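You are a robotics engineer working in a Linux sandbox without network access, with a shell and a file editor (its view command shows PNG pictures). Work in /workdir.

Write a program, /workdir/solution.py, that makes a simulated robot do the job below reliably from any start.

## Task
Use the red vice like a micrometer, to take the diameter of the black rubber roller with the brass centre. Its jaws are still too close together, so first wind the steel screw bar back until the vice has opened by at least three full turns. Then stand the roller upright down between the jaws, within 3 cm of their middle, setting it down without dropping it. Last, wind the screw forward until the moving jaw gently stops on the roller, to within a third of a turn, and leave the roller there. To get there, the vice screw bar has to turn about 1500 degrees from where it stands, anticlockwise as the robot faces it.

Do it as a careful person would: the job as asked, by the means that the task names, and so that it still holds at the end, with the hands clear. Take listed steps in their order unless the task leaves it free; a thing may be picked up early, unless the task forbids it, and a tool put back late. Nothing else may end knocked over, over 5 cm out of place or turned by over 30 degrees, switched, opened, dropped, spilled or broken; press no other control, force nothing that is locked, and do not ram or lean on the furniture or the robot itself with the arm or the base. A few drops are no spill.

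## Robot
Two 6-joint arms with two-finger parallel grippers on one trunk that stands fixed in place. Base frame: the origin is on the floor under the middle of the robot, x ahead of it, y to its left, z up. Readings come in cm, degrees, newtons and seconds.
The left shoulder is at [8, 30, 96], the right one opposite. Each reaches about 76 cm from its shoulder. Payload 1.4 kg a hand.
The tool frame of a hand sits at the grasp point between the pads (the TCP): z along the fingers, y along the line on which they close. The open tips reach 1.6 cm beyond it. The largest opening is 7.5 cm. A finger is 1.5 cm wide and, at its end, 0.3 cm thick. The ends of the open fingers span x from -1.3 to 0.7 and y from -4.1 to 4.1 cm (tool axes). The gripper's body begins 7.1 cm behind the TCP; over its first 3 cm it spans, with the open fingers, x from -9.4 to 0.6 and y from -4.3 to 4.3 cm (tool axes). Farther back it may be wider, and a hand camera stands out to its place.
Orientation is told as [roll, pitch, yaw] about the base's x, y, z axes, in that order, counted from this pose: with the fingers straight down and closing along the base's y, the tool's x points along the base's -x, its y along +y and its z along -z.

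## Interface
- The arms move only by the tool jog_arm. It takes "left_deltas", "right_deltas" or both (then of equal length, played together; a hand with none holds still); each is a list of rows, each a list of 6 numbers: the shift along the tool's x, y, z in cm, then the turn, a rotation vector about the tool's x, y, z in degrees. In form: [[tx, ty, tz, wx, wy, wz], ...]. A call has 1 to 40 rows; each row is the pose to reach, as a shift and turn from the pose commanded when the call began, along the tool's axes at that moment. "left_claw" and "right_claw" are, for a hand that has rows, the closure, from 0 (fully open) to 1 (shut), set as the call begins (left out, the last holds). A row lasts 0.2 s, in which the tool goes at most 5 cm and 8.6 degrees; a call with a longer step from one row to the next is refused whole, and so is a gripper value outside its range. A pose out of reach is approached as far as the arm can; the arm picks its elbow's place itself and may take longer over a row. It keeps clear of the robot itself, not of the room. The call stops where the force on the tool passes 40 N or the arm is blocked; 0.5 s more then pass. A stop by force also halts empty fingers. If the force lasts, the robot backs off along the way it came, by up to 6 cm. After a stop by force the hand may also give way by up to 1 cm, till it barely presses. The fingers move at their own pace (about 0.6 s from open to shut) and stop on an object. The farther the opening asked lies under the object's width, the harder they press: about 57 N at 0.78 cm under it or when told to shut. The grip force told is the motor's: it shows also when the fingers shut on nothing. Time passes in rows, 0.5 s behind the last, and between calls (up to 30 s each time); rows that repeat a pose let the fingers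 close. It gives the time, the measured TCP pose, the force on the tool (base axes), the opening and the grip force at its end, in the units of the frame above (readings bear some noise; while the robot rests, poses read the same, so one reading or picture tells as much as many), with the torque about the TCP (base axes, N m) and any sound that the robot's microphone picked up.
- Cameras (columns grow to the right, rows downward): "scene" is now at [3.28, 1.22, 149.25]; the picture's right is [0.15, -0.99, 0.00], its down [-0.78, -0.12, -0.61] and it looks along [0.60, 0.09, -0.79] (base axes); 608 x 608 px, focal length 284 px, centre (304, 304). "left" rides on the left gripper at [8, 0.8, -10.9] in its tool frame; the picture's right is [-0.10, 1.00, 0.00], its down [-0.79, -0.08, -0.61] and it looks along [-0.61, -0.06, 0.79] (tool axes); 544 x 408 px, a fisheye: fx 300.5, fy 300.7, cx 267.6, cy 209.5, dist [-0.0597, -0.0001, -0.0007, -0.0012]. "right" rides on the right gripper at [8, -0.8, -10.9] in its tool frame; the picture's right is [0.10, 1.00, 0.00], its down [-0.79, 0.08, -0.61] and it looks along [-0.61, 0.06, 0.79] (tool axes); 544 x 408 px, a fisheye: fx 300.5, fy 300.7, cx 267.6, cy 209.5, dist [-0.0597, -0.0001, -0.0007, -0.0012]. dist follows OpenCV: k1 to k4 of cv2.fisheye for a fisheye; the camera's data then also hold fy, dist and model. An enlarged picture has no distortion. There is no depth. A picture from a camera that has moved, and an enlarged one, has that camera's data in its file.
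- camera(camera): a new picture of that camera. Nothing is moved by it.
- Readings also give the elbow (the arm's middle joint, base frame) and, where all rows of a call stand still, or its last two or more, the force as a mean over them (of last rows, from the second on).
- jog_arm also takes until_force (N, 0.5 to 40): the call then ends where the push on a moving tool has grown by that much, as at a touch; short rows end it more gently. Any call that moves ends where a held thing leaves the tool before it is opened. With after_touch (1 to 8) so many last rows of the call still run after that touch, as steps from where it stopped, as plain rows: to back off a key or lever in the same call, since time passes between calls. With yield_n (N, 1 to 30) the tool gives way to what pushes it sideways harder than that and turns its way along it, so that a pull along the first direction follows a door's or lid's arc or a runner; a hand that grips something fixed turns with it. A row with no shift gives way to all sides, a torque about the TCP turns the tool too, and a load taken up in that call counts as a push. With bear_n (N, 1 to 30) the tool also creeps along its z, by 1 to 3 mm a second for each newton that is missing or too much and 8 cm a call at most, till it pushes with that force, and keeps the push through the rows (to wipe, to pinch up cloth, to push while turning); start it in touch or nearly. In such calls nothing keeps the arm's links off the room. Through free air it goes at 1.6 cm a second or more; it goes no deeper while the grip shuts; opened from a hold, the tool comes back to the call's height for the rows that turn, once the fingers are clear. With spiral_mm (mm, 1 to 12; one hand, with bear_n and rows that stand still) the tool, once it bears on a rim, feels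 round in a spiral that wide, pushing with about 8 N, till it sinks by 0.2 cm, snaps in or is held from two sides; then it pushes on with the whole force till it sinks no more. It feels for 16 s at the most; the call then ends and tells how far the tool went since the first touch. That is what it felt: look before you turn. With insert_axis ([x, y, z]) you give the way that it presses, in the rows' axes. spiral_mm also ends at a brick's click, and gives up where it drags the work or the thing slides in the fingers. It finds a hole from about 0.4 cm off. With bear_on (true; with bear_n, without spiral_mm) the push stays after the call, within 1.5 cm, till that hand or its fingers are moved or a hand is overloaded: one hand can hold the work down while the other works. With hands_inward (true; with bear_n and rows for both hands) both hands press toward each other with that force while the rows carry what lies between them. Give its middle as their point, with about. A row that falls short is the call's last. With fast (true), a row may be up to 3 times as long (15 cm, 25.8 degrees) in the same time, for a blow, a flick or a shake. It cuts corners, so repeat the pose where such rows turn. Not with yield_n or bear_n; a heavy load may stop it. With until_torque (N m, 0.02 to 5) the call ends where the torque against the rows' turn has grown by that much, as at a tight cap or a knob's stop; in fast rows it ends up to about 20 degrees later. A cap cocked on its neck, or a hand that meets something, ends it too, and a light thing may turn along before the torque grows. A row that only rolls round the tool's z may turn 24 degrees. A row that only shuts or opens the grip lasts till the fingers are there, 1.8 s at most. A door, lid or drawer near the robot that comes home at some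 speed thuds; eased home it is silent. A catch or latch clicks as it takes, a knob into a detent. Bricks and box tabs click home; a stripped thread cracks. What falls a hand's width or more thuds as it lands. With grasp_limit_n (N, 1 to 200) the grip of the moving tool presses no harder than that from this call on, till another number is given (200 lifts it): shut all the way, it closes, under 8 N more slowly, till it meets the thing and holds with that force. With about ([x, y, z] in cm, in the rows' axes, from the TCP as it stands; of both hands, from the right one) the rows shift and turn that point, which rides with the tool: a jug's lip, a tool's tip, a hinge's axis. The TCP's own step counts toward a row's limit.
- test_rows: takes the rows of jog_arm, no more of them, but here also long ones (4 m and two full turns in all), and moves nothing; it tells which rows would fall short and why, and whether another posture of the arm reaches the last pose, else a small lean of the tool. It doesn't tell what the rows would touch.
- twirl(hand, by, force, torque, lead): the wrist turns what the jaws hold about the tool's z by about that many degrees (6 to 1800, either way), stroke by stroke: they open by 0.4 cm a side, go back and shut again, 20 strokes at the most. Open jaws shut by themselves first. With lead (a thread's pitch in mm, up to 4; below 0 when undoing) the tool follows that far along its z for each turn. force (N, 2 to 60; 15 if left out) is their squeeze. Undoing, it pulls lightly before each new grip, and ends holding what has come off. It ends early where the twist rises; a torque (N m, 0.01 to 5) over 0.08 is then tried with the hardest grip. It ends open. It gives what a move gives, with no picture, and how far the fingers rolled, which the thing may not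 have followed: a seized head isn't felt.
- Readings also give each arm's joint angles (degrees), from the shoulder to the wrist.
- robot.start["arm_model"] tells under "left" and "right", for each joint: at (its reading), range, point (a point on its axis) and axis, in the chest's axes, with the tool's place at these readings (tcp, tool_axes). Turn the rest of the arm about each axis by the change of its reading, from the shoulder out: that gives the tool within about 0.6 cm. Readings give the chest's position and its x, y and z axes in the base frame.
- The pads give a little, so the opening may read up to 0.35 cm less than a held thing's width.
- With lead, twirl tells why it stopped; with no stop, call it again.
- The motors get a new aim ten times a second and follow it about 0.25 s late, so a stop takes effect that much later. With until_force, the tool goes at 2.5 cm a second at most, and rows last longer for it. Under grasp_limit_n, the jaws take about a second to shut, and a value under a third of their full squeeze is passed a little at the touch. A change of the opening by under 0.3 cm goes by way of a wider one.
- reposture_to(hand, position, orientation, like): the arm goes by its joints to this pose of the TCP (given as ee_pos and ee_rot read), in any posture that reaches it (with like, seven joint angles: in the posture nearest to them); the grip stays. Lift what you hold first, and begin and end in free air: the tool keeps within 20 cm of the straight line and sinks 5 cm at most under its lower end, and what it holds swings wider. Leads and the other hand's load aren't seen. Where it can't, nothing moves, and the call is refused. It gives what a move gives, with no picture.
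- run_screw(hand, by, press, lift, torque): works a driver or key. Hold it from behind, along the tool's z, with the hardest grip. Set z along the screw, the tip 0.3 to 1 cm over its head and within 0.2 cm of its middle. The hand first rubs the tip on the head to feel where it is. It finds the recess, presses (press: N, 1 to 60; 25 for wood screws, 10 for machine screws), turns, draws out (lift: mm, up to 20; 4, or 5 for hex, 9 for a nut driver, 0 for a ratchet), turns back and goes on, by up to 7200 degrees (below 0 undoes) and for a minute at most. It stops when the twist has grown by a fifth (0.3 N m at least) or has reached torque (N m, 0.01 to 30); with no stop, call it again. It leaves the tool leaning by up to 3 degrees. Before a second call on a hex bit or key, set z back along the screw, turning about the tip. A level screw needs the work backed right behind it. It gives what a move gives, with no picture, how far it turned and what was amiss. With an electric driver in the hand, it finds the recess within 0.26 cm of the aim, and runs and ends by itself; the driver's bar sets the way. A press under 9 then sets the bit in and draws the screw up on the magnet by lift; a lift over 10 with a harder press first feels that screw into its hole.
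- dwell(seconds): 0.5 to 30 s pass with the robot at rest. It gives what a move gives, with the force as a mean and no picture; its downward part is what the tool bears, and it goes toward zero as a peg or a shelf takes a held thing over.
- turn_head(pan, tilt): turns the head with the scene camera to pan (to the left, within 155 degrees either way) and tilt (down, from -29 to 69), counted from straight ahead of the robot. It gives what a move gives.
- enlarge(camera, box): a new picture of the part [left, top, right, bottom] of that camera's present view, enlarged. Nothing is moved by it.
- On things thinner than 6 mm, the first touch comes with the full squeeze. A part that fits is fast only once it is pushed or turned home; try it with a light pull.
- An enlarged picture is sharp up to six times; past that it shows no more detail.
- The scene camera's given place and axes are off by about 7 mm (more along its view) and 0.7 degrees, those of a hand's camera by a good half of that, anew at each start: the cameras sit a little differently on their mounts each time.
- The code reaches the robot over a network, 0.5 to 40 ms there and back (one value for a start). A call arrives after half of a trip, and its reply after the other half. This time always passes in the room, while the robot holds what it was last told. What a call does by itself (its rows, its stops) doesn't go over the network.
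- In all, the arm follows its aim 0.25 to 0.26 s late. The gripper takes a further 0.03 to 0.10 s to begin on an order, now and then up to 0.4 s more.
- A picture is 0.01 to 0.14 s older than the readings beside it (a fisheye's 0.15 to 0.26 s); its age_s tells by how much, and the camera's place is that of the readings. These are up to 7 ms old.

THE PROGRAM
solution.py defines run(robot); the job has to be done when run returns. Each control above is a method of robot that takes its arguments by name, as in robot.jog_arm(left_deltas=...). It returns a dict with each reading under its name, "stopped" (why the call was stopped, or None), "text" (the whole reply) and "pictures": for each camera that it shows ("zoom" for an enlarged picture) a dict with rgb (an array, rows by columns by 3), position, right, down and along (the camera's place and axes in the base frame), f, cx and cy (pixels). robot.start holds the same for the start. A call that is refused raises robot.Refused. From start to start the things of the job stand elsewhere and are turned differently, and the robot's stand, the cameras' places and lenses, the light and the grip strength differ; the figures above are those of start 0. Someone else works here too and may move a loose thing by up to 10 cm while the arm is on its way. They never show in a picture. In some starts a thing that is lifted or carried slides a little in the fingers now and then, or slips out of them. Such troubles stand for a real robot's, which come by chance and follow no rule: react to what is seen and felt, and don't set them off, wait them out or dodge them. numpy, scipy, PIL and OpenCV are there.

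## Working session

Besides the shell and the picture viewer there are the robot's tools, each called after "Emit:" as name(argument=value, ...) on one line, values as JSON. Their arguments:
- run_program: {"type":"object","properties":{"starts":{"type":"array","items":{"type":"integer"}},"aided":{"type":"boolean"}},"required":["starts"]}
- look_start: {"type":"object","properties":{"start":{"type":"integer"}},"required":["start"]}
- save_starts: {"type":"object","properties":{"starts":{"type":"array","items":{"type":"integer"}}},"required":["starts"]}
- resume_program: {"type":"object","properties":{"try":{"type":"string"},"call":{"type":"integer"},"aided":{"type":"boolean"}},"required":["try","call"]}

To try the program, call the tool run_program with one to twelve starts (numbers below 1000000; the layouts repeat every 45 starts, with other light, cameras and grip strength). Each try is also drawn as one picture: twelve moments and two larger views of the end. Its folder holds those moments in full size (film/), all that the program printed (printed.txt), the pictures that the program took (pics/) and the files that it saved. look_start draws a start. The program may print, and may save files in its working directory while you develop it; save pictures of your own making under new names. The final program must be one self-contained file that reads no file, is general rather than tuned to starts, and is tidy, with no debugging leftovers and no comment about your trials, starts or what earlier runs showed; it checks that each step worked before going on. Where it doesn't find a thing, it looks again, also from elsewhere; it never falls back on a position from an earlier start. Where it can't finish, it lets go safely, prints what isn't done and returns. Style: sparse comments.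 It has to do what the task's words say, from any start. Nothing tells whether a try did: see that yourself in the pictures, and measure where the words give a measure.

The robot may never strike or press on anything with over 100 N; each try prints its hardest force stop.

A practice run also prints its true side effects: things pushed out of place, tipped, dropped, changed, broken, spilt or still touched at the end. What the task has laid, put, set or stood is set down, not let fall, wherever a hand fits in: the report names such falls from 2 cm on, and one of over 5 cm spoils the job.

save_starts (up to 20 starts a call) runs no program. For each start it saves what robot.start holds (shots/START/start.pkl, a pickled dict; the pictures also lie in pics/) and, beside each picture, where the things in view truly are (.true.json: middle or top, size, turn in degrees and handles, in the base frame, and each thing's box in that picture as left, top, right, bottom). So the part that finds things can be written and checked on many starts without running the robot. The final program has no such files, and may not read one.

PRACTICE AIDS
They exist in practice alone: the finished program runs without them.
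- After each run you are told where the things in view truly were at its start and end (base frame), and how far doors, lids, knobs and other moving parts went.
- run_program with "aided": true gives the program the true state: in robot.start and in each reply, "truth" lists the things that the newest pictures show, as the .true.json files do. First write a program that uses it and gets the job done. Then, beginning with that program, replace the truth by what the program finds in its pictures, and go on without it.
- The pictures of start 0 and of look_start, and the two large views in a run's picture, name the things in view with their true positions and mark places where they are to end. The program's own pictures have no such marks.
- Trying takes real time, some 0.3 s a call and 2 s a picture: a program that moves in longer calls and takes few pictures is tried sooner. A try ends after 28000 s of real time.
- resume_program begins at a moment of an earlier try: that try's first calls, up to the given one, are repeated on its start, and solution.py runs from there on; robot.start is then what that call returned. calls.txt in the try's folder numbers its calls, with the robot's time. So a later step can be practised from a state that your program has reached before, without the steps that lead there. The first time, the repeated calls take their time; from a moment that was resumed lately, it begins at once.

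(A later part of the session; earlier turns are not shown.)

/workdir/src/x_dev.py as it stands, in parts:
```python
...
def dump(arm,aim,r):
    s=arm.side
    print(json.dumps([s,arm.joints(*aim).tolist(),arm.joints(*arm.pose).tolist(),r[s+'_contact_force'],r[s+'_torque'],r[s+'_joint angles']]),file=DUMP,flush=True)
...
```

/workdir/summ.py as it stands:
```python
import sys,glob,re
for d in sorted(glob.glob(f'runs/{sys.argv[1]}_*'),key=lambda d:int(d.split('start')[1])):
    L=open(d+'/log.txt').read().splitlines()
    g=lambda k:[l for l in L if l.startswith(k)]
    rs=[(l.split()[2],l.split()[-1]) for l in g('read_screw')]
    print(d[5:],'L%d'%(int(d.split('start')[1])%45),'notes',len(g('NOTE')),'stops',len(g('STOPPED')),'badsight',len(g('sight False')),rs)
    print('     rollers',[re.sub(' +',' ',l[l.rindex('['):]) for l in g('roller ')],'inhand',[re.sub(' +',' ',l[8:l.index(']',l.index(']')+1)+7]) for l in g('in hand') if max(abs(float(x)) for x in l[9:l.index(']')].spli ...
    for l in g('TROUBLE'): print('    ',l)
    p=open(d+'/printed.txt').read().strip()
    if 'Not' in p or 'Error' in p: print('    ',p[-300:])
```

Emit:
run_program(starts=[114,124,130,107,120,106,115,129,134,127,111,128], aided=true)

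```text
start 114: the program ran to its end; ended at 571 s after 441 calls; force stops 0; side effects: none; picture: runs/017_start114/film.png
truly, at the start (base frame, cm): vice screw bar middle [39.7, -29.0, 89.6], turned to 2880.0 degrees (shut 0.0, open 200.0); bumper roller middle [70.1, -27.2, 88.9], turned 87.0 degrees; vice jaw middle [47.2, -29.0, 92.0], slid to 4.8 (shut 0.0, open 8.0); belt pulley middle [61.0, 53.8, 86.3], turned -93.0 degrees; drive shaft middle [65.8, 9.9, 86.2], turned -89.0 degrees; drive shaft middle [73.9, 10.1, 86.2], turned -86.0 degrees; bushed bracket middle [59.0, -74.7, 86.7], turned -86.0 degrees; runout gauge zero button middle [80.4, 33.7, 95.0], slid to -0.0 (shut 0.0, open 0.4); pressed-in bush middle [59.0, -75.0, 87.7], slid to 0.0 (shut 0.0, open 1.0); belt pulley middle [60.8, 65.9, 86.3], turned -87.0 degrees
truly, at the end (base frame, cm): vice screw bar middle [39.5, -29.0, 89.6], turned to 3011.6 degrees (shut 0.0, open 200.0); bumper roller middle [49.2, -28.9, 95.1], turned 124.0 degrees; vice jaw middle [46.9, -29.0, 92.0], slid to 5.02 (shut 0.0, open 8.0)
truly, parts that move: vice screw bar turns from 0 (shut) to 200 (open) degrees: 2880 at the start, 2880 to 4317.8 on the way, 3011.6 at the end; vice jaw slides from 0 (shut) to 80 (open) mm: 48 at the start, 48 to 72 on the way, 50.2 at the end; runout gauge zero button slides from 0 (shut) to 4 (open) mm: -0 at the start, -0 to -0 on the way, -0 at the end; pressed-in bush slides from 0 (shut) to 10 (open) mm: 0 at the start, 0 to 0 on the way, 0 at the end; demagnetiser hold button slides from 0 (shut) to 4 (open) mm: -0 at the start, -0 to -0 on the way, -0 at the end; air press left button slides from 0 (shut) to 4 (open) mm: -0 at the start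, -0 to -0 on the way, -0 at the end
The roller's diameter is 5.2 cm.

start 124: the program ran to its end; ended at 573 s after 440 calls; force stops 0; side effects: none; picture: runs/017_start124/film.png
truly, at the start (base frame, cm): vice screw bar middle [39.7, -29.0, 89.6], turned to 2880.0 degrees (shut 0.0, open 200.0); bumper roller middle [70.0, -24.9, 88.9], turned 101.0 degrees; vice jaw middle [47.2, -29.0, 92.0], slid to 4.8 (shut 0.0, open 8.0); belt pulley middle [61.0, 53.8, 86.3], turned -93.0 degrees; drive shaft middle [62.1, 5.8, 86.2], turned -89.0 degrees; drive shaft middle [70.2, 6.0, 86.2], turned -86.0 degrees; bushed bracket middle [59.0, -74.7, 86.7], turned -86.0 degrees; runout gauge zero button middle [80.4, 33.7, 95.0], slid to -0.0 (shut 0.0, open 0.4); belt pulley middle [60.8, 65.9, 86.3], turned -87.0 degrees; runout gauge power switch middle [79.9, 49.3, 95.0], turned to 90.0 degrees (shut 0.0, open 90.0)
truly, at the end (base frame, cm): vice screw bar middle [39.5, -29.0, 89.6], turned to 3012.8 degrees (shut 0.0, open 200.0); bumper roller middle [49.3, -29.1, 95.1], turned 94.0 degrees; vice jaw middle [46.9, -29.0, 92.0], slid to 5.02 (shut 0.0, open 8.0)
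truly, parts that move: vice screw bar turns from 0 (shut) to 200 (open) degrees: 2880 at the start, 2880 to 4325.6 on the way, 3012.8 at the end; vice jaw slides from 0 (shut) to 80 (open) mm: 48 at the start, 48 to 72.1 on the way, 50.2 at the end; runout gauge zero button slides from 0 (shut) to 4 (open) mm: -0 at the start, -0 to -0 on the way, -0 at the end; runout gauge power switch turns from 0 (shut) to 90 (open) degrees: 90 at the start, 90 to 90 on the way, 90 at the end; demagnetiser hold button slides from 0 (shut) to 4 (open) mm: -0 at the start, -0 to -0 on the way, -0 at the end; air press left button slides from 0 (shut) to 4 (open) mm: -0 at the start, -0 to -0 on the way, -0 at the end; pressed-in bush slides from 0 (shut) to 10 (open) mm: 0 at the start, 0 to 0 on the way, 0 at the end
The roller's diameter is 5.2 cm.

start 130: the program ran to its end; ended at 619 s after 485 calls; force stops 4, the hardest at 40 N; side effects: none; picture: runs/017_start130/film.png
truly, at the start (base frame, cm): vice screw bar middle [39.7, -29.0, 89.6], turned to 2880.0 degrees (shut 0.0, open 200.0); bumper roller middle [69.8, -26.9, 88.9], turned -5.0 degrees; vice jaw middle [47.2, -29.0, 92.0], slid to 4.8 (shut 0.0, open 8.0); belt pulley middle [61.0, 53.8, 86.3], turned -93.0 degrees; drive shaft middle [66.4, 9.9, 86.2], turned -89.0 degrees; drive shaft middle [74.5, 10.1, 86.2], turned -86.0 degrees; runout gauge zero button middle [80.4, 33.7, 95.0], slid to -0.0 (shut 0.0, open 0.4); belt pulley middle [60.8, 65.9, 86.3], turned -87.0 degrees; bushed bracket middle [59.0, -74.7, 86.7], turned -86.0 degrees; pressed-in bush middle [59.0, -75.0, 87.7], slid to 0.0 (shut 0.0, open 1.0); runout gauge power switch middle [79.9, 49.3, 95.0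], turned to 90.0 degrees (shut 0.0, open 90.0)
truly, at the end (base frame, cm): vice screw bar middle [39.5, -29.0, 89.6], turned to 3012.2 degrees (shut 0.0, open 200.0); bumper roller middle [49.2, -28.8, 95.1], turned 34.0 degrees; vice jaw middle [46.9, -29.0, 92.0], slid to 5.02 (shut 0.0, open 8.0)
truly, parts that move: vice screw bar turns from 0 (shut) to 200 (open) degrees: 2880 at the start, 2880 to 4320.1 on the way, 3012.2 at the end; vice jaw slides from 0 (shut) to 80 (open) mm: 48 at the start, 48 to 72 on the way, 50.2 at the end; runout gauge zero button slides from 0 (shut) to 4 (open) mm: -0 at the start, -0 to -0 on the way, -0 at the end; pressed-in bush slides from 0 (shut) to 10 (open) mm: 0 at the start, 0 to 0 on the way, 0 at the end; runout gauge power switch turns from 0 (shut) to 90 (open) degrees: 90 at the start, 90 to 90 on the way, 90 at the end; demagnetiser hold button slides from 0 (shut) to 4 (open) mm: -0 at the start, -0 to -0 on the way, -0 at the end; air press left button slides from 0 (shut) to 4 (open) mm: -0 at the start, -0 to -0 on the way, -0 at the end
The roller's diameter is 5.2 cm.

start 107: the program ran to its end; ended at 566 s after 448 calls; force stops 0; side effects: none; picture: runs/017_start107/film.png
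truly, at the start (base frame, cm): vice screw bar middle [39.7, -24.0, 89.6], turned to 2880.0 degrees (shut 0.0, open 200.0); bumper roller middle [77.4, -16.7, 88.9], turned 20.0 degrees; vice jaw middle [47.2, -24.0, 92.0], slid to 4.8 (shut 0.0, open 8.0); drive shaft middle [66.3, 14.9, 86.2], turned -89.0 degrees; belt pulley middle [61.0, 58.8, 86.3], turned -93.0 degrees; drive shaft middle [74.5, 15.1, 86.2], turned -86.0 degrees; runout gauge zero button middle [80.4, 38.7, 95.0], slid to -0.0 (shut 0.0, open 0.4)
truly, at the end (base frame, cm): vice screw bar middle [39.5, -24.0, 89.6], turned to 3011.7 degrees (shut 0.0, open 200.0); bumper roller middle [49.2, -24.1, 95.1], turned 33.0 degrees; vice jaw middle [46.9, -24.0, 92.0], slid to 5.02 (shut 0.0, open 8.0)
truly, parts that move: vice screw bar turns from 0 (shut) to 200 (open) degrees: 2880 at the start, 2880 to 4323.2 on the way, 3011.7 at the end; vice jaw slides from 0 (shut) to 80 (open) mm: 48 at the start, 48 to 72.1 on the way, 50.2 at the end; runout gauge zero button slides from 0 (shut) to 4 (open) mm: -0 at the start, -0 to -0 on the way, -0 at the end; demagnetiser hold button slides from 0 (shut) to 4 (open) mm: -0 at the start, -0 to -0 on the way, -0 at the end; air press left button slides from 0 (shut) to 4 (open) mm: -0 at the start, -0 to -0 on the way, -0 at the end
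The roller's diameter is 5.2 cm.

start 120: the program ran to its end; ended at 564 s after 436 calls; force stops 0; side effects: none; picture: runs/017_start120/film.png
truly, at the start (base frame, cm): vice screw bar middle [39.7, -24.0, 89.6], turned to 2880.0 degrees (shut 0.0, open 200.0); bumper roller middle [71.6, -20.5, 88.9], turned 103.0 degrees; vice jaw middle [47.2, -24.0, 92.0], slid to 4.8 (shut 0.0, open 8.0); drive shaft middle [65.2, 14.9, 86.2], turned -89.0 degrees; belt pulley middle [61.0, 58.8, 86.3], turned -93.0 degrees; drive shaft middle [73.3, 15.1, 86.2], turned -86.0 degrees; runout gauge zero button middle [80.4, 38.7, 95.0], slid to -0.0 (shut 0.0, open 0.4)
truly, at the end (base frame, cm): vice screw bar middle [39.5, -24.0, 89.6], turned to 3015.8 degrees (shut 0.0, open 200.0); bumper roller middle [49.2, -23.8, 95.1], turned 56.0 degrees; vice jaw middle [46.9, -24.0, 92.0], slid to 5.03 (shut 0.0, open 8.0)
truly, parts that move: vice screw bar turns from 0 (shut) to 200 (open) degrees: 2880 at the start, 2880 to 4321.7 on the way, 3015.8 at the end; vice jaw slides from 0 (shut) to 80 (open) mm: 48 at the start, 48 to 72 on the way, 50.3 at the end; runout gauge zero button slides from 0 (shut) to 4 (open) mm: -0 at the start, -0 to -0 on the way, -0 at the end; demagnetiser hold button slides from 0 (shut) to 4 (open) mm: -0 at the start, -0 to -0 on the way, -0 at the end; air press left button slides from 0 (shut) to 4 (open) mm: -0 at the start, -0 to -0 on the way, -0 at the end; pressed-in bush slides from 0 (shut) to 10 (open) mm: 0 at the start, 0 to 0 on the way, 0 at the end
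The roller's diameter is 5.2 cm.

start 106: the program ran to its end; ended at 534 s after 448 calls; force stops 0; side effects: none; picture: runs/017_start106/film.png
truly, at the start (base frame, cm): vice screw bar middle [55.6, -6.6, 89.6], turned to 2880.0 degrees (shut 0.0, open 200.0); bumper roller middle [75.0, 23.5, 88.9], turned -136.0 degrees; vice jaw middle [60.9, -1.3, 92.0], slid to 4.8 (shut 0.0, open 8.0); drive shaft middle [48.6, 41.4, 86.2], turned -44.0 degrees; drive shaft middle [54.2, 47.2, 86.2], turned -41.0 degrees; demagnetiser hold button middle [68.2, 47.0, 89.3], slid to -0.0 (shut 0.0, open 0.4)
truly, at the end (base frame, cm): vice screw bar middle [55.5, -6.7, 89.6], turned to 3013.3 degrees (shut 0.0, open 200.0); bumper roller middle [62.0, 0.5, 95.1], turned -124.0 degrees; vice jaw middle [60.8, -1.5, 92.0], slid to 5.02 (shut 0.0, open 8.0); drive shaft middle [48.6, 41.4, 86.2], turned -44.0 degrees; drive shaft middle [54.2, 47.2, 86.2], turned -41.0 degrees
truly, parts that move: vice screw bar turns from 0 (shut) to 200 (open) degrees: 2880 at the start, 2880 to 4322.2 on the way, 3013.3 at the end; vice jaw slides from 0 (shut) to 80 (open) mm: 48 at the start, 48 to 72 on the way, 50.2 at the end; demagnetiser hold button slides from 0 (shut) to 4 (open) mm: -0 at the start, -0 to -0 on the way, -0 at the end; runout gauge zero button slides from 0 (shut) to 4 (open) mm: -0 at the start, -0 to -0 on the way, -0 at the end; air press left button slides from 0 (shut) to 4 (open) mm: -0 at the start, -0 to -0 on the way, -0 at the end; runout gauge power switch turns from 0 (shut) to 90 (open) degrees: 90 at the start, 90 to 90 on the way, 90 at the end; pressed-in bush slides from 0 (shut) to 10 (open) mm: 0 at the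 start, 0 to 0 on the way, 0 at the end
The roller's diameter is 5.2 cm.

start 115: the program ran to its end; ended at 536 s after 452 calls; force stops 0; side effects: none; picture: runs/017_start115/film.png
truly, at the start (base frame, cm): vice screw bar middle [55.6, -6.6, 89.6], turned to 2880.0 degrees (shut 0.0, open 200.0); bumper roller middle [78.5, 25.0, 88.9], turned 37.0 degrees; vice jaw middle [60.9, -1.3, 92.0], slid to 4.8 (shut 0.0, open 8.0); drive shaft middle [49.1, 41.9, 86.2], turned -44.0 degrees; drive shaft middle [54.7, 47.7, 86.2], turned -41.0 degrees; demagnetiser hold button middle [68.2, 47.0, 89.3], slid to -0.0 (shut 0.0, open 0.4)
truly, at the end (base frame, cm): vice screw bar middle [55.5, -6.8, 89.6], turned to 3020.2 degrees (shut 0.0, open 200.0); bumper roller middle [62.8, -0.3, 95.1], turned 56.0 degrees; vice jaw middle [60.8, -1.5, 92.0], slid to 5.03 (shut 0.0, open 8.0); drive shaft middle [49.1, 41.9, 86.2], turned -44.0 degrees; drive shaft middle [54.7, 47.7, 86.2], turned -41.0 degrees
truly, parts that move: vice screw bar turns from 0 (shut) to 200 (open) degrees: 2880 at the start, 2880 to 4324.1 on the way, 3020.2 at the end; vice jaw slides from 0 (shut) to 80 (open) mm: 48 at the start, 48 to 72.1 on the way, 50.3 at the end; demagnetiser hold button slides from 0 (shut) to 4 (open) mm: -0 at the start, -0 to -0 on the way, -0 at the end; runout gauge zero button slides from 0 (shut) to 4 (open) mm: -0 at the start, -0 to -0 on the way, -0 at the end; air press left button slides from 0 (shut) to 4 (open) mm: -0 at the start, -0 to -0 on the way, -0 at the end; runout gauge power switch turns from 0 (shut) to 90 (open) degrees: 90 at the start, 90 to 90 on the way, 90 at the end; pressed-in bush slides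 from 0 (shut) to 10 (open) mm: 0 at the start, 0 to 0 on the way, 0 at the end
The roller's diameter is 5.2 cm.

start 129: the program ran to its end; ended at 274 s after 202 calls; force stops 0; side effects: none; picture: runs/017_start129/film.png
truly, at the start (base frame, cm): vice screw bar middle [48.6, 7.6, 89.6], turned to 2880.0 degrees (shut 0.0, open 200.0); bumper roller middle [75.8, 37.2, 88.9], turned 134.0 degrees; vice jaw middle [53.9, 12.8, 92.0], slid to 4.8 (shut 0.0, open 8.0); drive shaft middle [40.0, 54.0, 86.2], turned -44.0 degrees; drive shaft middle [45.5, 59.8, 86.2], turned -41.0 degrees; demagnetiser hold button middle [61.1, 61.1, 89.3], slid to -0.0 (shut 0.0, open 0.4)
truly, at the end (base frame, cm): vice screw bar middle [46.9, 5.9, 89.6], turned to 4323.1 degrees (shut 0.0, open 200.0); bumper roller middle [75.8, 37.2, 88.9], turned 134.0 degrees; vice jaw middle [52.2, 11.1, 92.0], slid to 7.21 (shut 0.0, open 8.0); drive shaft middle [40.0, 54.0, 86.2], turned -44.0 degrees; drive shaft middle [45.5, 59.8, 86.2], turned -41.0 degrees; runout gauge zero button middle [33.0, 80.7, 95.0], slid to -0.0 (shut 0.0, open 0.4)
truly, parts that move: vice screw bar turns from 0 (shut) to 200 (open) degrees: 2880 at the start, 2880 to 4323.1 on the way, 4323.1 at the end; vice jaw slides from 0 (shut) to 80 (open) mm: 48 at the start, 48 to 72.1 on the way, 72.1 at the end; demagnetiser hold button slides from 0 (shut) to 4 (open) mm: -0 at the start, -0 to -0 on the way, -0 at the end; runout gauge zero button slides from 0 (shut) to 4 (open) mm: -0 at the start, -0 to -0 on the way, -0 at the end; runout gauge power switch turns from 0 (shut) to 90 (open) degrees: 90 at the start, 90 to 90 on the way, 90 at the end; air press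 left button slides from 0 (shut) to 4 (open) mm: -0 at the start, -0 to -0 on the way, -0 at the end
Not done: stand the roller between the jaws; wind the jaw on to the roller (the left arm was stopped on its way).

start 134: the program ran to its end; ended at 533 s after 433 calls; force stops 1, the hardest at 40 N; side effects: none; picture: runs/017_start134/film.png
truly, at the start (base frame, cm): vice screw bar middle [55.6, 0.5, 89.6], turned to 2880.0 degrees (shut 0.0, open 200.0); bumper roller middle [74.1, 24.3, 88.9], turned -28.0 degrees; vice jaw middle [60.9, 5.8, 92.0], slid to 4.8 (shut 0.0, open 8.0); drive shaft middle [51.1, 50.9, 86.2], turned -44.0 degrees; drive shaft middle [56.6, 56.8, 86.2], turned -41.0 degrees; demagnetiser hold button middle [68.2, 54.0, 89.3], slid to -0.0 (shut 0.0, open 0.4); runout gauge zero button middle [40.1, 73.6, 95.0], slid to -0.0 (shut 0.0, open 0.4)
truly, at the end (base frame, cm): vice screw bar middle [55.5, 0.3, 89.6], turned to 3013.4 degrees (shut 0.0, open 200.0); bumper roller middle [62.5, 7.2, 95.1], turned 3.0 degrees; vice jaw middle [60.8, 5.6, 92.0], slid to 5.02 (shut 0.0, open 8.0); runout gauge zero button middle [40.1, 73.6, 95.0], slid to -0.0 (shut 0.0, open 0.4); drive shaft middle [51.1, 50.9, 86.2], turned -44.0 degrees; drive shaft middle [56.6, 56.8, 86.2], turned -41.0 degrees
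truly, parts that move: vice screw bar turns from 0 (shut) to 200 (open) degrees: 2880 at the start, 2880 to 4330.2 on the way, 3013.4 at the end; vice jaw slides from 0 (shut) to 80 (open) mm: 48 at the start, 48 to 72.2 on the way, 50.2 at the end; demagnetiser hold button slides from 0 (shut) to 4 (open) mm: -0 at the start, -0 to -0 on the way, -0 at the end; runout gauge zero button slides from 0 (shut) to 4 (open) mm: -0 at the start, -0 to -0 on the way, -0 at the end; runout gauge power switch turns from 0 (shut) to 90 (open) degrees: 90 at the start, 90 to 90 on the way, 90 at the end; air press left button slides from 0 (shut) to 4 (open) mm: -0 at the start, -0 to -0 on the way, -0 at the end; pressed-in bush slides from 0 (shut) to 10 (open) mm: 0 at the start, 0 to 0 on the way, 0 at the end
The roller's diameter is 5.2 cm.

start 127: the program ran to its end; ended at 615 s after 486 calls; force stops 0; side effects: none; picture: runs/017_start127/film.png
truly, at the start (base frame, cm): vice screw bar middle [55.6, 7.6, 89.6], turned to 2880.0 degrees (shut 0.0, open 200.0); bumper roller middle [71.6, 33.0, 88.9], turned -67.0 degrees; vice jaw middle [60.9, 12.8, 92.0], slid to 4.8 (shut 0.0, open 8.0); drive shaft middle [47.0, 47.9, 86.2], turned -44.0 degrees; drive shaft middle [52.6, 53.7, 86.2], turned -41.0 degrees; demagnetiser hold button middle [68.2, 61.1, 89.3], slid to -0.0 (shut 0.0, open 0.4)
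truly, at the end (base frame, cm): vice screw bar middle [55.5, 7.4, 89.6], turned to 3010.8 degrees (shut 0.0, open 200.0); bumper roller middle [62.4, 14.3, 95.1], turned -56.0 degrees; vice jaw middle [60.8, 12.7, 92.0], slid to 5.02 (shut 0.0, open 8.0); drive shaft middle [47.0, 47.9, 86.2], turned -44.0 degrees; drive shaft middle [52.6, 53.7, 86.2], turned -41.0 degrees; runout gauge zero button middle [40.1, 80.7, 95.0], slid to -0.0 (shut 0.0, open 0.4)
truly, parts that move: vice screw bar turns from 0 (shut) to 200 (open) degrees: 2880 at the start, 2880 to 4326.9 on the way, 3010.8 at the end; vice jaw slides from 0 (shut) to 80 (open) mm: 48 at the start, 48 to 72.1 on the way, 50.2 at the end; demagnetiser hold button slides from 0 (shut) to 4 (open) mm: -0 at the start, -0 to -0 on the way, -0 at the end; runout gauge zero button slides from 0 (shut) to 4 (open) mm: -0 at the start, -0 to -0 on the way, -0 at the end; runout gauge power switch turns from 0 (shut) to 90 (open) degrees: 90 at the start, 90 to 90 on the way, 90 at the end; air press left button slides from 0 (shut) to 4 (open) mm: -0 at the start, -0 to -0 on the way, -0 at the end; pressed-in bush slides from 0 (shut) to 10 (open) mm: 0 at the start, 0 to 0 on the way, 0 at the end
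The roller's diameter is 5.2 cm.

start 111: the program ran to its end; ended at 546 s after 448 calls; force stops 0; side effects: none; picture: runs/017_start111/film.png
truly, at the start (base frame, cm): vice screw bar middle [50.0, 0.9, 89.6], turned to 2880.0 degrees (shut 0.0, open 200.0); bumper roller middle [76.7, -19.6, 88.9], turned -116.0 degrees; vice jaw middle [55.3, -4.4, 92.0], slid to 4.8 (shut 0.0, open 8.0); bushed bracket middle [31.3, -45.0, 86.7], turned -131.0 degrees; pressed-in bush middle [31.1, -45.3, 87.7], slid to 0.0 (shut 0.0, open 1.0); air press left button middle [48.2, -48.2, 88.6], slid to -0.0 (shut 0.0, open 0.4); bushed bracket middle [20.0, -56.3, 86.7], turned -129.0 degrees; pressed-in bush middle [19.8, -56.6, 87.7], slid to 0.0 (shut 0.0, open 1.0); air press pressure dial middle [26.9, -67.9, 89.1], turned to 0.0 degrees (shut 0.0, open 120.0)
truly, at the end (base frame, cm): vice screw bar middle [49.8, 1.1, 89.6], turned to 3014.4 degrees (shut 0.0, open 200.0); bumper roller middle [56.5, -6.0, 95.1], turned -169.0 degrees; vice jaw middle [55.1, -4.2, 92.0], slid to 5.02 (shut 0.0, open 8.0); pressed-in bush middle [19.8, -56.6, 87.7], slid to 0.0 (shut 0.0, open 1.0); bushed bracket middle [20.0, -56.3, 86.7], turned -129.0 degrees; pressed-in bush middle [31.1, -45.3, 87.7], slid to 0.0 (shut 0.0, open 1.0); bushed bracket middle [31.3, -45.0, 86.7], turned -131.0 degrees; air press pressure dial middle [26.9, -67.9, 89.1], turned to 0.0 degrees (shut 0.0, open 120.0); pressed-in bearing middle [9.2, -68.6, 87.6], slid to 0.0 (shut 0.0, open 0.8); idler pulley middle [9.2, -68.6, 86.3], turned -135.0 degrees; air press right button middle [19.9, -76.5, 88.6], slid to -0.0 (shut 0.0, open 0.4); air press ram middle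 [43.1, -71.4, 106.9], slid to -0.0 (shut 0.0, open 8.7); air press left button middle [48.2, -48.2, 88.6], slid to -0.0 (shut 0.0, open 0.4)
truly, parts that move: vice screw bar turns from 0 (shut) to 200 (open) degrees: 2880 at the start, 2880 to 4327.2 on the way, 3014.4 at the end; vice jaw slides from 0 (shut) to 80 (open) mm: 48 at the start, 48 to 72.1 on the way, 50.2 at the end; pressed-in bush slides from 0 (shut) to 10 (open) mm: 0 at the start, 0 to 0 on the way, 0 at the end; air press left button slides from 0 (shut) to 4 (open) mm: -0 at the start, -0 to -0 on the way, -0 at the end; air press pressure dial turns from 0 (shut) to 120 (open) degrees: 0 at the start, 0 to 0 on the way, 0 at the end; air press ram slides from 0 (shut) to 87 (open) mm: -0 at the start, -0 to -0 on the way, -0 at the end; pressed-in bearing slides from 0 (shut) to 8 (open) mm: 0 at the start, 0 to 0 on the way, 0 at the end; air press right button slides from 0 (shut) to 4 (open) mm: -0 at the start, -0 to -0 on the way, -0 at the end
The roller's diameter is 5.2 cm.

start 128: the program ran to its end; ended at 557 s after 447 calls; force stops 0; side effects: none; picture: runs/017_start128/film.png
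truly, at the start (base frame, cm): vice screw bar middle [55.6, -6.6, 89.6], turned to 2880.0 degrees (shut 0.0, open 200.0); bumper roller middle [69.0, 17.9, 88.9], turned 53.0 degrees; vice jaw middle [60.9, -1.3, 92.0], slid to 4.8 (shut 0.0, open 8.0); drive shaft middle [49.7, 42.5, 86.2], turned -44.0 degrees; drive shaft middle [55.3, 48.4, 86.2], turned -41.0 degrees; demagnetiser hold button middle [68.2, 47.0, 89.3], slid to -0.0 (shut 0.0, open 0.4)
truly, at the end (base frame, cm): vice screw bar middle [55.5, -6.7, 89.6], turned to 3014.9 degrees (shut 0.0, open 200.0); bumper roller middle [62.4, 0.1, 95.1], turned 56.0 degrees; vice jaw middle [60.8, -1.5, 92.0], slid to 5.02 (shut 0.0, open 8.0); runout gauge zero button middle [40.1, 66.5, 95.0], slid to -0.0 (shut 0.0, open 0.4); drive shaft middle [49.7, 42.5, 86.2], turned -44.0 degrees; drive shaft middle [55.3, 48.4, 86.2], turned -41.0 degrees
truly, parts that move: vice screw bar turns from 0 (shut) to 200 (open) degrees: 2880 at the start, 2880 to 4327.4 on the way, 3014.9 at the end; vice jaw slides from 0 (shut) to 80 (open) mm: 48 at the start, 48 to 72.1 on the way, 50.2 at the end; demagnetiser hold button slides from 0 (shut) to 4 (open) mm: -0 at the start, -0 to -0 on the way, -0 at the end; runout gauge zero button slides from 0 (shut) to 4 (open) mm: -0 at the start, -0 to -0 on the way, -0 at the end; runout gauge power switch turns from 0 (shut) to 90 (open) degrees: 90 at the start, 90 to 90 on the way, 90 at the end; air press left button slides from 0 (shut) to 4 (open) mm: -0 at the start, -0 to -0 on the way, -0 at the end
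The roller's diameter is 5.2 cm.
```

```bash
cd /workdir; python summ.py 017 | cut -c1-330
```

```text
017_start106 L16 notes 0 stops 0 badsight 0 [('4322', '4322.2'), ('2912', '2911.8'), ('3014', '3013.3')]
     rollers ['[22.56 7.57 -4.6 ] tilt 0', '[-3.68 0.57 1.6 ] tilt 0', '[-2.9 0.49 1.6 ] tilt 0'] inhand ['[ 0.08 -0.07 0.06] [ 0.57 1.07 -0. ] 0.74 ']
017_start107 L17 notes 0 stops 0 badsight 0 [('4322', '4323.2'), ('2927', '2926.7'), ('3012', '3011.7')]
     rollers ['[25.34 7.3 -4.6 ] tilt 0', '[-3.56 -0.1 1.6 ] tilt 0', '[-2.86 -0.1 1.6 ] tilt 0'] inhand []
017_start111 L21 notes 0 stops 0 badsight 0 [('4327', '4327.2'), ('2909', '2908.6'), ('3014', '3014.4')]
     rollers ['[21.06 4.38 -4.6 ] tilt 0', '[-3.97 -0.28 1.6 ] tilt 0', '[-2.84 -0.28 1.6 ] tilt 0'] inhand []
017_start114 L24 notes 0 stops 0 badsight 0 [('4317', '4317.8'), ('2909', '2908.1'), ('3012', '3011.6')]
     rollers ['[18.05 1.8 -4.6 ] tilt 0', '[-3.45 0.1 1.6 ] tilt 0', '[-2.85 0.1 1.6 ] tilt 0'] inhand ['[ 0.07 -0.03 0.01] [ 1.02 1.52 -0. ] 0.71 ']
017_start115 L25 notes 0 stops 0 badsight 0 [('4324', '4324.1'), ('2908', '2907.4'), ('3021', '3020.2')]
     rollers ['[26.09 6.15 -4.6 ] tilt 0', '[-3.89 -0.64 1.6 ] tilt 0', '[-2.9 -0.64 1.6 ] tilt 0'] inhand ['[ 0.28 -0.45 0.58] [-2.56 -1.07 0. ] 1.0 4']
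017_start120 L30 notes 0 stops 0 badsight 0 [('4323', '4321.7'), ('2908', '2907.0'), ('3016', '3015.8')]
     rollers ['[19.55 3.5 -4.6 ] tilt 0', '[-3.55 0.2 1.6 ] tilt 0', '[-2.85 0.2 1.6 ] tilt 0'] inhand ['[-0.22 -0.11 -0.53] [-0.5 1.37 -0. ] 0.92 ']
017_start124 L34 notes 1 stops 0 badsight 0 [('4326', '4325.6'), ('2956', '2955.4'), ('3013', '3012.8')]
     rollers ['[17.94 4.1 -4.6 ] tilt 0', '[16.94 -5.5 -4.6 ] tilt 0', '[-3.86 -0.1 1.6 ] tilt 0', '[-2.76 -0.1 1.6 ] tilt 0'] inhand []
     TROUBLE the roller is not where it stood [16.94 -5.5  -4.6 ] tilt 0
017_start127 L37 notes 0 stops 0 badsight 0 [('4327', '4326.9'), ('2906', '2907.3'), ('3011', '3010.8')]
     rollers ['[16.89 6.72 -4.6 ] tilt 0', '[16.89 6.72 -4.6 ] tilt 0', '[-4.04 0.07 1.6 ] tilt 0', '[-2.84 0. 1.6 ] tilt 0'] inhand []
     TROUBLE the fingers do not get round the roller [16.89  6.72 -4.6 ] tilt 0
017_start128 L38 notes 0 stops 0 badsight 0 [('4327', '4327.4'), ('2908', '2907.7'), ('3016', '3014.9')]
     rollers ['[14.41 7.92 -4.6 ] tilt 0', '[-3.69 0. 1.6 ] tilt 0', '[-2.84 0. 1.6 ] tilt 0'] inhand []
017_start129 L39 notes 0 stops 3 badsight 0 [('4323', '4323.1')]
     rollers ['[27.86 1.7 -4.6 ] tilt 0', '[27.86 1.7 -4.6 ] tilt 0', '[27.86 1.7 -4.6 ] tilt 0'] inhand []
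     TROUBLE the left arm was stopped on its way [27.86  1.7  -4.6 ] tilt 0
     TROUBLE the left arm was stopped on its way [27.86  1.7  -4.6 ] tilt 0
     TROUBLE the left arm was stopped on its way [27.86  1.7  -4.6 ] tilt 0
     Not done: stand the roller between the jaws; wind the jaw on to the roller (the left arm was stopped on its way).
017_start130 L40 notes 0 stops 4 badsight 0 [('4320', '4320.1'), ('2909', '2908.4'), ('3013', '3012.2')]
     rollers ['[17.75 2.1 -4.6 ] tilt 0', '[17.25 1.6 -4.6 ] tilt 0', '[-3.55 0.2 1.6 ] tilt 0', '[-2.85 0.2 1.6 ] tilt 0'] inhand ['[-0.09 0.19 -0.58] [1.98 0.85 0. ] 1.0 4']
     TROUBLE the fingers did not get hold of the roller [17.25  1.6  -4.6 ] tilt 0
017_start134 L44 notes 0 stops 1 badsight 0 [('4330', '4330.2'), ('2962', '2961.4'), ('3014', '3013.4')]
     rollers ['[17.52 3.82 -4.6 ] tilt 0', '[-4.05 -0.07 1.6 ] tilt 0', '[-2.77 -0.07 1.6 ] tilt 0'] inhand []
```

```bash
cd /workdir; grep -n -A22 "^move" runs/017_start129/log.txt | cut -c1-220 | head -30; echo; grep -n -B4 -A3 "STOPPED" runs/017_start130/log.txt | cut -c1-220; echo; grep -n -B6 -A4 "STOPPED" runs/017_start134/log.txt | cut -c1-220
```

```text
147:move 9 left [30.   1.6  0. ] -38.88405524159947 -3.7540144899271723
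148-PIC call 178 camera left t None wall 501
149-sight True 0.86 133 gap 7.4 7.4 [ 1.99  0.21 -1.62] [ 1.71  2.96 -0.25] [0.2  0.19 0.09 0.09]
150-STOPPED call 180 jog_arm stopped in row 13 (left hand): the arm was blocked; the commanded pose is now the measured one
151-TROUBLE the left arm was stopped on its way [27.86  1.7  -4.6 ] tilt 0
152-PIC call 183 camera scene t None wall 520
153-PIC call 184 enlarge scene t None wall 522
154-overview [55.96 16.93 90.58] 7.36 7.4 0.87 248
155-  roller? [27.6   1.71 -4.63] 1.0 66 True 42
156-  roller? [27.58  1.71 -4.62] 1.0 66 True 40
157-roller [27.6   1.71 -4.63] [-0.21 -0.13 -0.  ] [27.86  1.7  -4.6 ] tilt 0
158:move 13 left [25.   1.6  0. ] -38.88831805101685 -3.7540144899271723
159-PIC call 188 camera left t None wall 536
160-sight True 0.82 107 gap 7.39 7.4 [ 1.61 -0.29 -1.39] [1.61 3.65 1.24] [0.38 0.15 0.13 0.1 ]
161-STOPPED call 190 jog_arm stopped in row 12 (left hand): the arm was blocked; the commanded pose is now the measured one
162-TROUBLE the left arm was stopped on its way [27.86  1.7  -4.6 ] tilt 0
163-PIC call 193 camera scene t None wall 554
164-PIC call 194 enlarge scene t None wall 555
165-overview [55.95 16.93 90.58] 7.37 7.4 0.87 247
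166-  roller? [27.61  1.71 -4.63] 1.0 66 True 42
167-  roller? [27.59  1.71 -4.62] 1.0 66 True 40
168-roller [27.61  1.71 -4.63] [-0.21 -0.14 -0.  ] [27.86  1.7  -4.6 ] tilt 0
169:move 13 left [25.   1.6  0. ] -43.88327508716583 -8.754014489927172
170-PIC call 198 camera left t None wall 568
171-sight True 0.75 107 gap 7.39 7.4 [ 1.98  0.04 -1.67] [ 1.62  2.99 -0.27] [0.18 0.2  0.05 0.1 ]
172-STOPPED call 200 jog_arm stopped in row 13 (left hand): the arm was blocked; the commanded pose is now the measured one
173-TROUBLE the left arm was stopped on its way [27.86  1.7  -4.6 ] tilt 0

146-move 4 right [40.   2.2  0. ] -40.709851004966964 -1.3417539922801223
147-PIC call 177 camera right t None wall 482
148-sight True 0.86 158 gap 7.41 7.4 [ 0.32 -1.74  1.67] [ 0.86 -3.93  2.34] [0.11 0.03 0.03 0.09]
149-  close_in [16.38  3.04  6.39] miss [ 0.01  0.06 -0.9 ] sag [ 0.03  0.22 -0.03] [-0.41  0.02 -0.28] [-22.7  -6.2  -6.6]
150:STOPPED call 184 dwell stopped (right hand): the force on the tool passed its limit at 40 N (the readings are from after the stop); the commanded pose is now the measured one
151-PIC call 185 camera right t None wall 500
152-watch [ 1.04 -0.28 -0.74] [-0.08  0.98 -0.  ] 0.68 36 [0.12 0.08 0.07 1.18 1.54] hand [15.45  2.73  2.66] [17.75  2.1  -4.6 ] tilt 0
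153-  close_in [16.64  2.99  1.56] miss [0.63 0.1  1.67] sag [0.61 0.47 1.33] [ 0.7  -1.72  0.09] [11.4  2.2  0.5]
154-PIC call 191 camera right t None wall 510
155-watch [0.2  0.18 0.36] [ 1.56  1.3  -0.  ] 1.0 64 [0.07 0.05 0.04 0.87 1.08] hand [16.66  2.98  1.6 ] [17.75  2.1  -4.6 ] tilt 0
156:STOPPED call 195 jog_arm stopped in row 1 (right hand): the force on the tool passed its limit at 40 N (the readings are from after the stop); the commanded pose is now the measured one
157-  close_in [18.07  2.54  0.35] miss [0.18 0.   0.24] sag [1.21 0.28 2.21] [ 0.76 -3.03 -0.13] [-0.1  0.4 -2.1]
158-PIC call 197 camera right t None wall 520
159-watch [-0.77 -0.2  -0.3 ] [-0.29  1.37 -0.  ] 0.64 32 [0.08 0.06 0.1  1.16 1.43] hand [18.03  2.47 -0.16] [17.75  2.1  -4.6 ] tilt 0
160:STOPPED call 198 jog_arm stopped in row 2 (right hand): the force on the tool passed its limit at 40 N (the readings are from after the stop); the commanded pose is now the measured one
161-  close_in [18.44  1.69  0.16] miss [ 0.13 -0.1   0.12] sag [ 0.45 -0.02 -0.09] [ 1.24 -0.63 -0.4 ] [-32.9  -5.7  -8. ]
162:STOPPED call 200 jog_arm stopped in row 1 (right hand): the force on the tool passed its limit at 40 N (the readings are from after the stop); the commanded pose is now the measured one
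163-gripped 7.4 [4.11 0.07 3.62] [17.25  1.6  -4.6 ] tilt 0
164-TROUBLE the fingers did not get hold of the roller [17.25  1.6  -4.6 ] tilt 0
165-PIC call 204 camera scene t None wall 541

155-watch [0.23 0.4  0.1 ] [ 1.38 -1.56 -0.  ] 0.81 43 [0.05 0.07 0.05 1.13 0.97] hand [18.48  3.84  5.91] [17.52  3.82 -4.6 ] tilt 0
156-  close_in [18.52  4.17  2.6 ] miss [0.01 0.02 0.25] sag [ 0.04  0.17 -0.93] [ 0.02  0.47 -0.16] [ 0.5 -0.7  1.4]
157-PIC call 194 camera left t None wall 493
158-watch [-0.03  0.3  -0.28] [ 1.74 -1.14  0.  ] 0.98 61 [0.04 0.05 0.03 1.09 0.88] hand [18.52  4.18  2.59] [17.52  3.82 -4.6 ] tilt 0
159-  close_in [18.38  4.32  2.08] miss [-0.04 -0.07  0.48] sag [-0.02  0.13  0.47] [-0.06 -0.33 -0.02] [ 5.4 -1.1  0.2]
160-gripped 5.14 [ 5.48 -0.07  2.95] [17.52  3.82 -4.5 ] tilt 0
161:STOPPED call 203 jog_arm stopped in row 1 (left hand): the force on the tool passed its limit at 40 N (the readings are from after the stop); the commanded pose is now the measured one
162-  close_in [18.31  4.64 20.97] miss [-0.4   0.22 -4.47] sag [0.71 0.09 3.  ] [-0.62 -5.31 -0.05] [-9.5  0.2 -3.3]
163-  close_in [-5.14  8.18 15.35] miss [ 0.03 -0.1   0.07] sag [ 0.12 -0.01 -0.84] [-0.3   1.05  0.41] [-6.7  5.9 -5.9]
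164-PIC call 210 camera left t None wall 535
165-in hand [0.09 0.18 0.1 ] [-0.37 -1.29  0.  ] 1.0 43 [0.06 0.07 0.03 2.17 1.85] 5.14
```

```bash
cd /workdir; sed -n 176,203p runs/017_start129/calls.txt | cut -c1-200; ls runs/017_start129/film | head -20; python - <<'E'
import json,numpy as np
np.set_printoptions(precision=1,suppress=True,linewidth=200)
rows=[json.loads(l) for l in open('runs/017_start129/dump.txt')]
for r in rows[-17:-9]: print(r[0],np.array(r[1]),np.array(r[2]),r[3],r[4])
E
```

```text
176 225.1 s jog_arm
177 226.1 s dwell
178 226.1 s camera
179 227.4 s jog_arm
180 231.1 s jog_arm
181 233.6 s jog_arm
182 237.5 s jog_arm
183 237.5 s camera
184 237.5 s enlarge
185 242.3 s jog_arm
186 243.1 s jog_arm
187 244.1 s dwell
188 244.1 s camera
189 245.7 s jog_arm
190 249.1 s jog_arm
191 251.2 s jog_arm
192 255.7 s jog_arm
193 255.7 s camera
194 255.8 s enlarge
195 260.5 s jog_arm
196 261.3 s jog_arm
197 262.3 s dwell
198 262.3 s camera
199 263.8 s jog_arm
200 267.4 s jog_arm
201 269.5 s jog_arm
202 273.6 s jog_arm
00_0s.png
01_16s.png
02_45s.png
03_61s.png
04_83s.png
05_100s.png
06_126s.png
07_148s.png
08_187s.png
09_219s.png
10_251s.png
11_274s.png
left [-31.9  16.8  82.8  54.3  56.2 -59.5] [-32.1  17.3  81.2  55.3  55.7 -59.4] [3.6, -2.7, 3.4] [0.03, 0.08, -0.06]
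left [-31.9  17.   80.   56.9  56.2 -59.5] [-31.9  17.4  79.8  56.9  55.7 -59.3] [-1.4, 1.9, -2.1] [-0.06, -0.02, -0.01]
left [ 6.1 63.2 29.3 30.3  1.2  1.6] [ 6.3 68.5 21.6 36.7  1.4  1.3] [8.0, 1.5, -0.2] [0.0, 0.15, 0.05]
left [ 6.3 49.  31.3 46.5  1.5  1.3] [ 6.2 45.9 35.5 42.3  1.5  1.2] [-1.2, -0.1, -2.1] [0.02, -0.08, 0.0]
left [ 52.2 -26.1 113.1  63.   -0.1   0.1] [ 54.1 -28.1 115.3  60.1  -2.3   0.4] [2.7, 1.5, 2.6] [0.09, -0.01, 0.09]
left [-31.6  20.3  84.1  46.9  60.  -54.2] [-32.2  18.   85.   45.1  61.4 -53.4] [1.3, -1.8, 2.9] [0.03, 0.14, -0.08]
left [-31.6  20.3  84.1  46.9  60.  -54.2] [-32.2  18.   85.2  45.1  61.5 -53.6] [0.8, -0.5, 1.6] [-0.02, 0.08, -0.03]
left [-31.6  20.7  77.   53.7  60.  -54.2] [-32.2  18.1  79.6  50.9  61.5 -53.6] [1.0, -2.0, 0.7] [-0.01, 0.05, 0.07]
```

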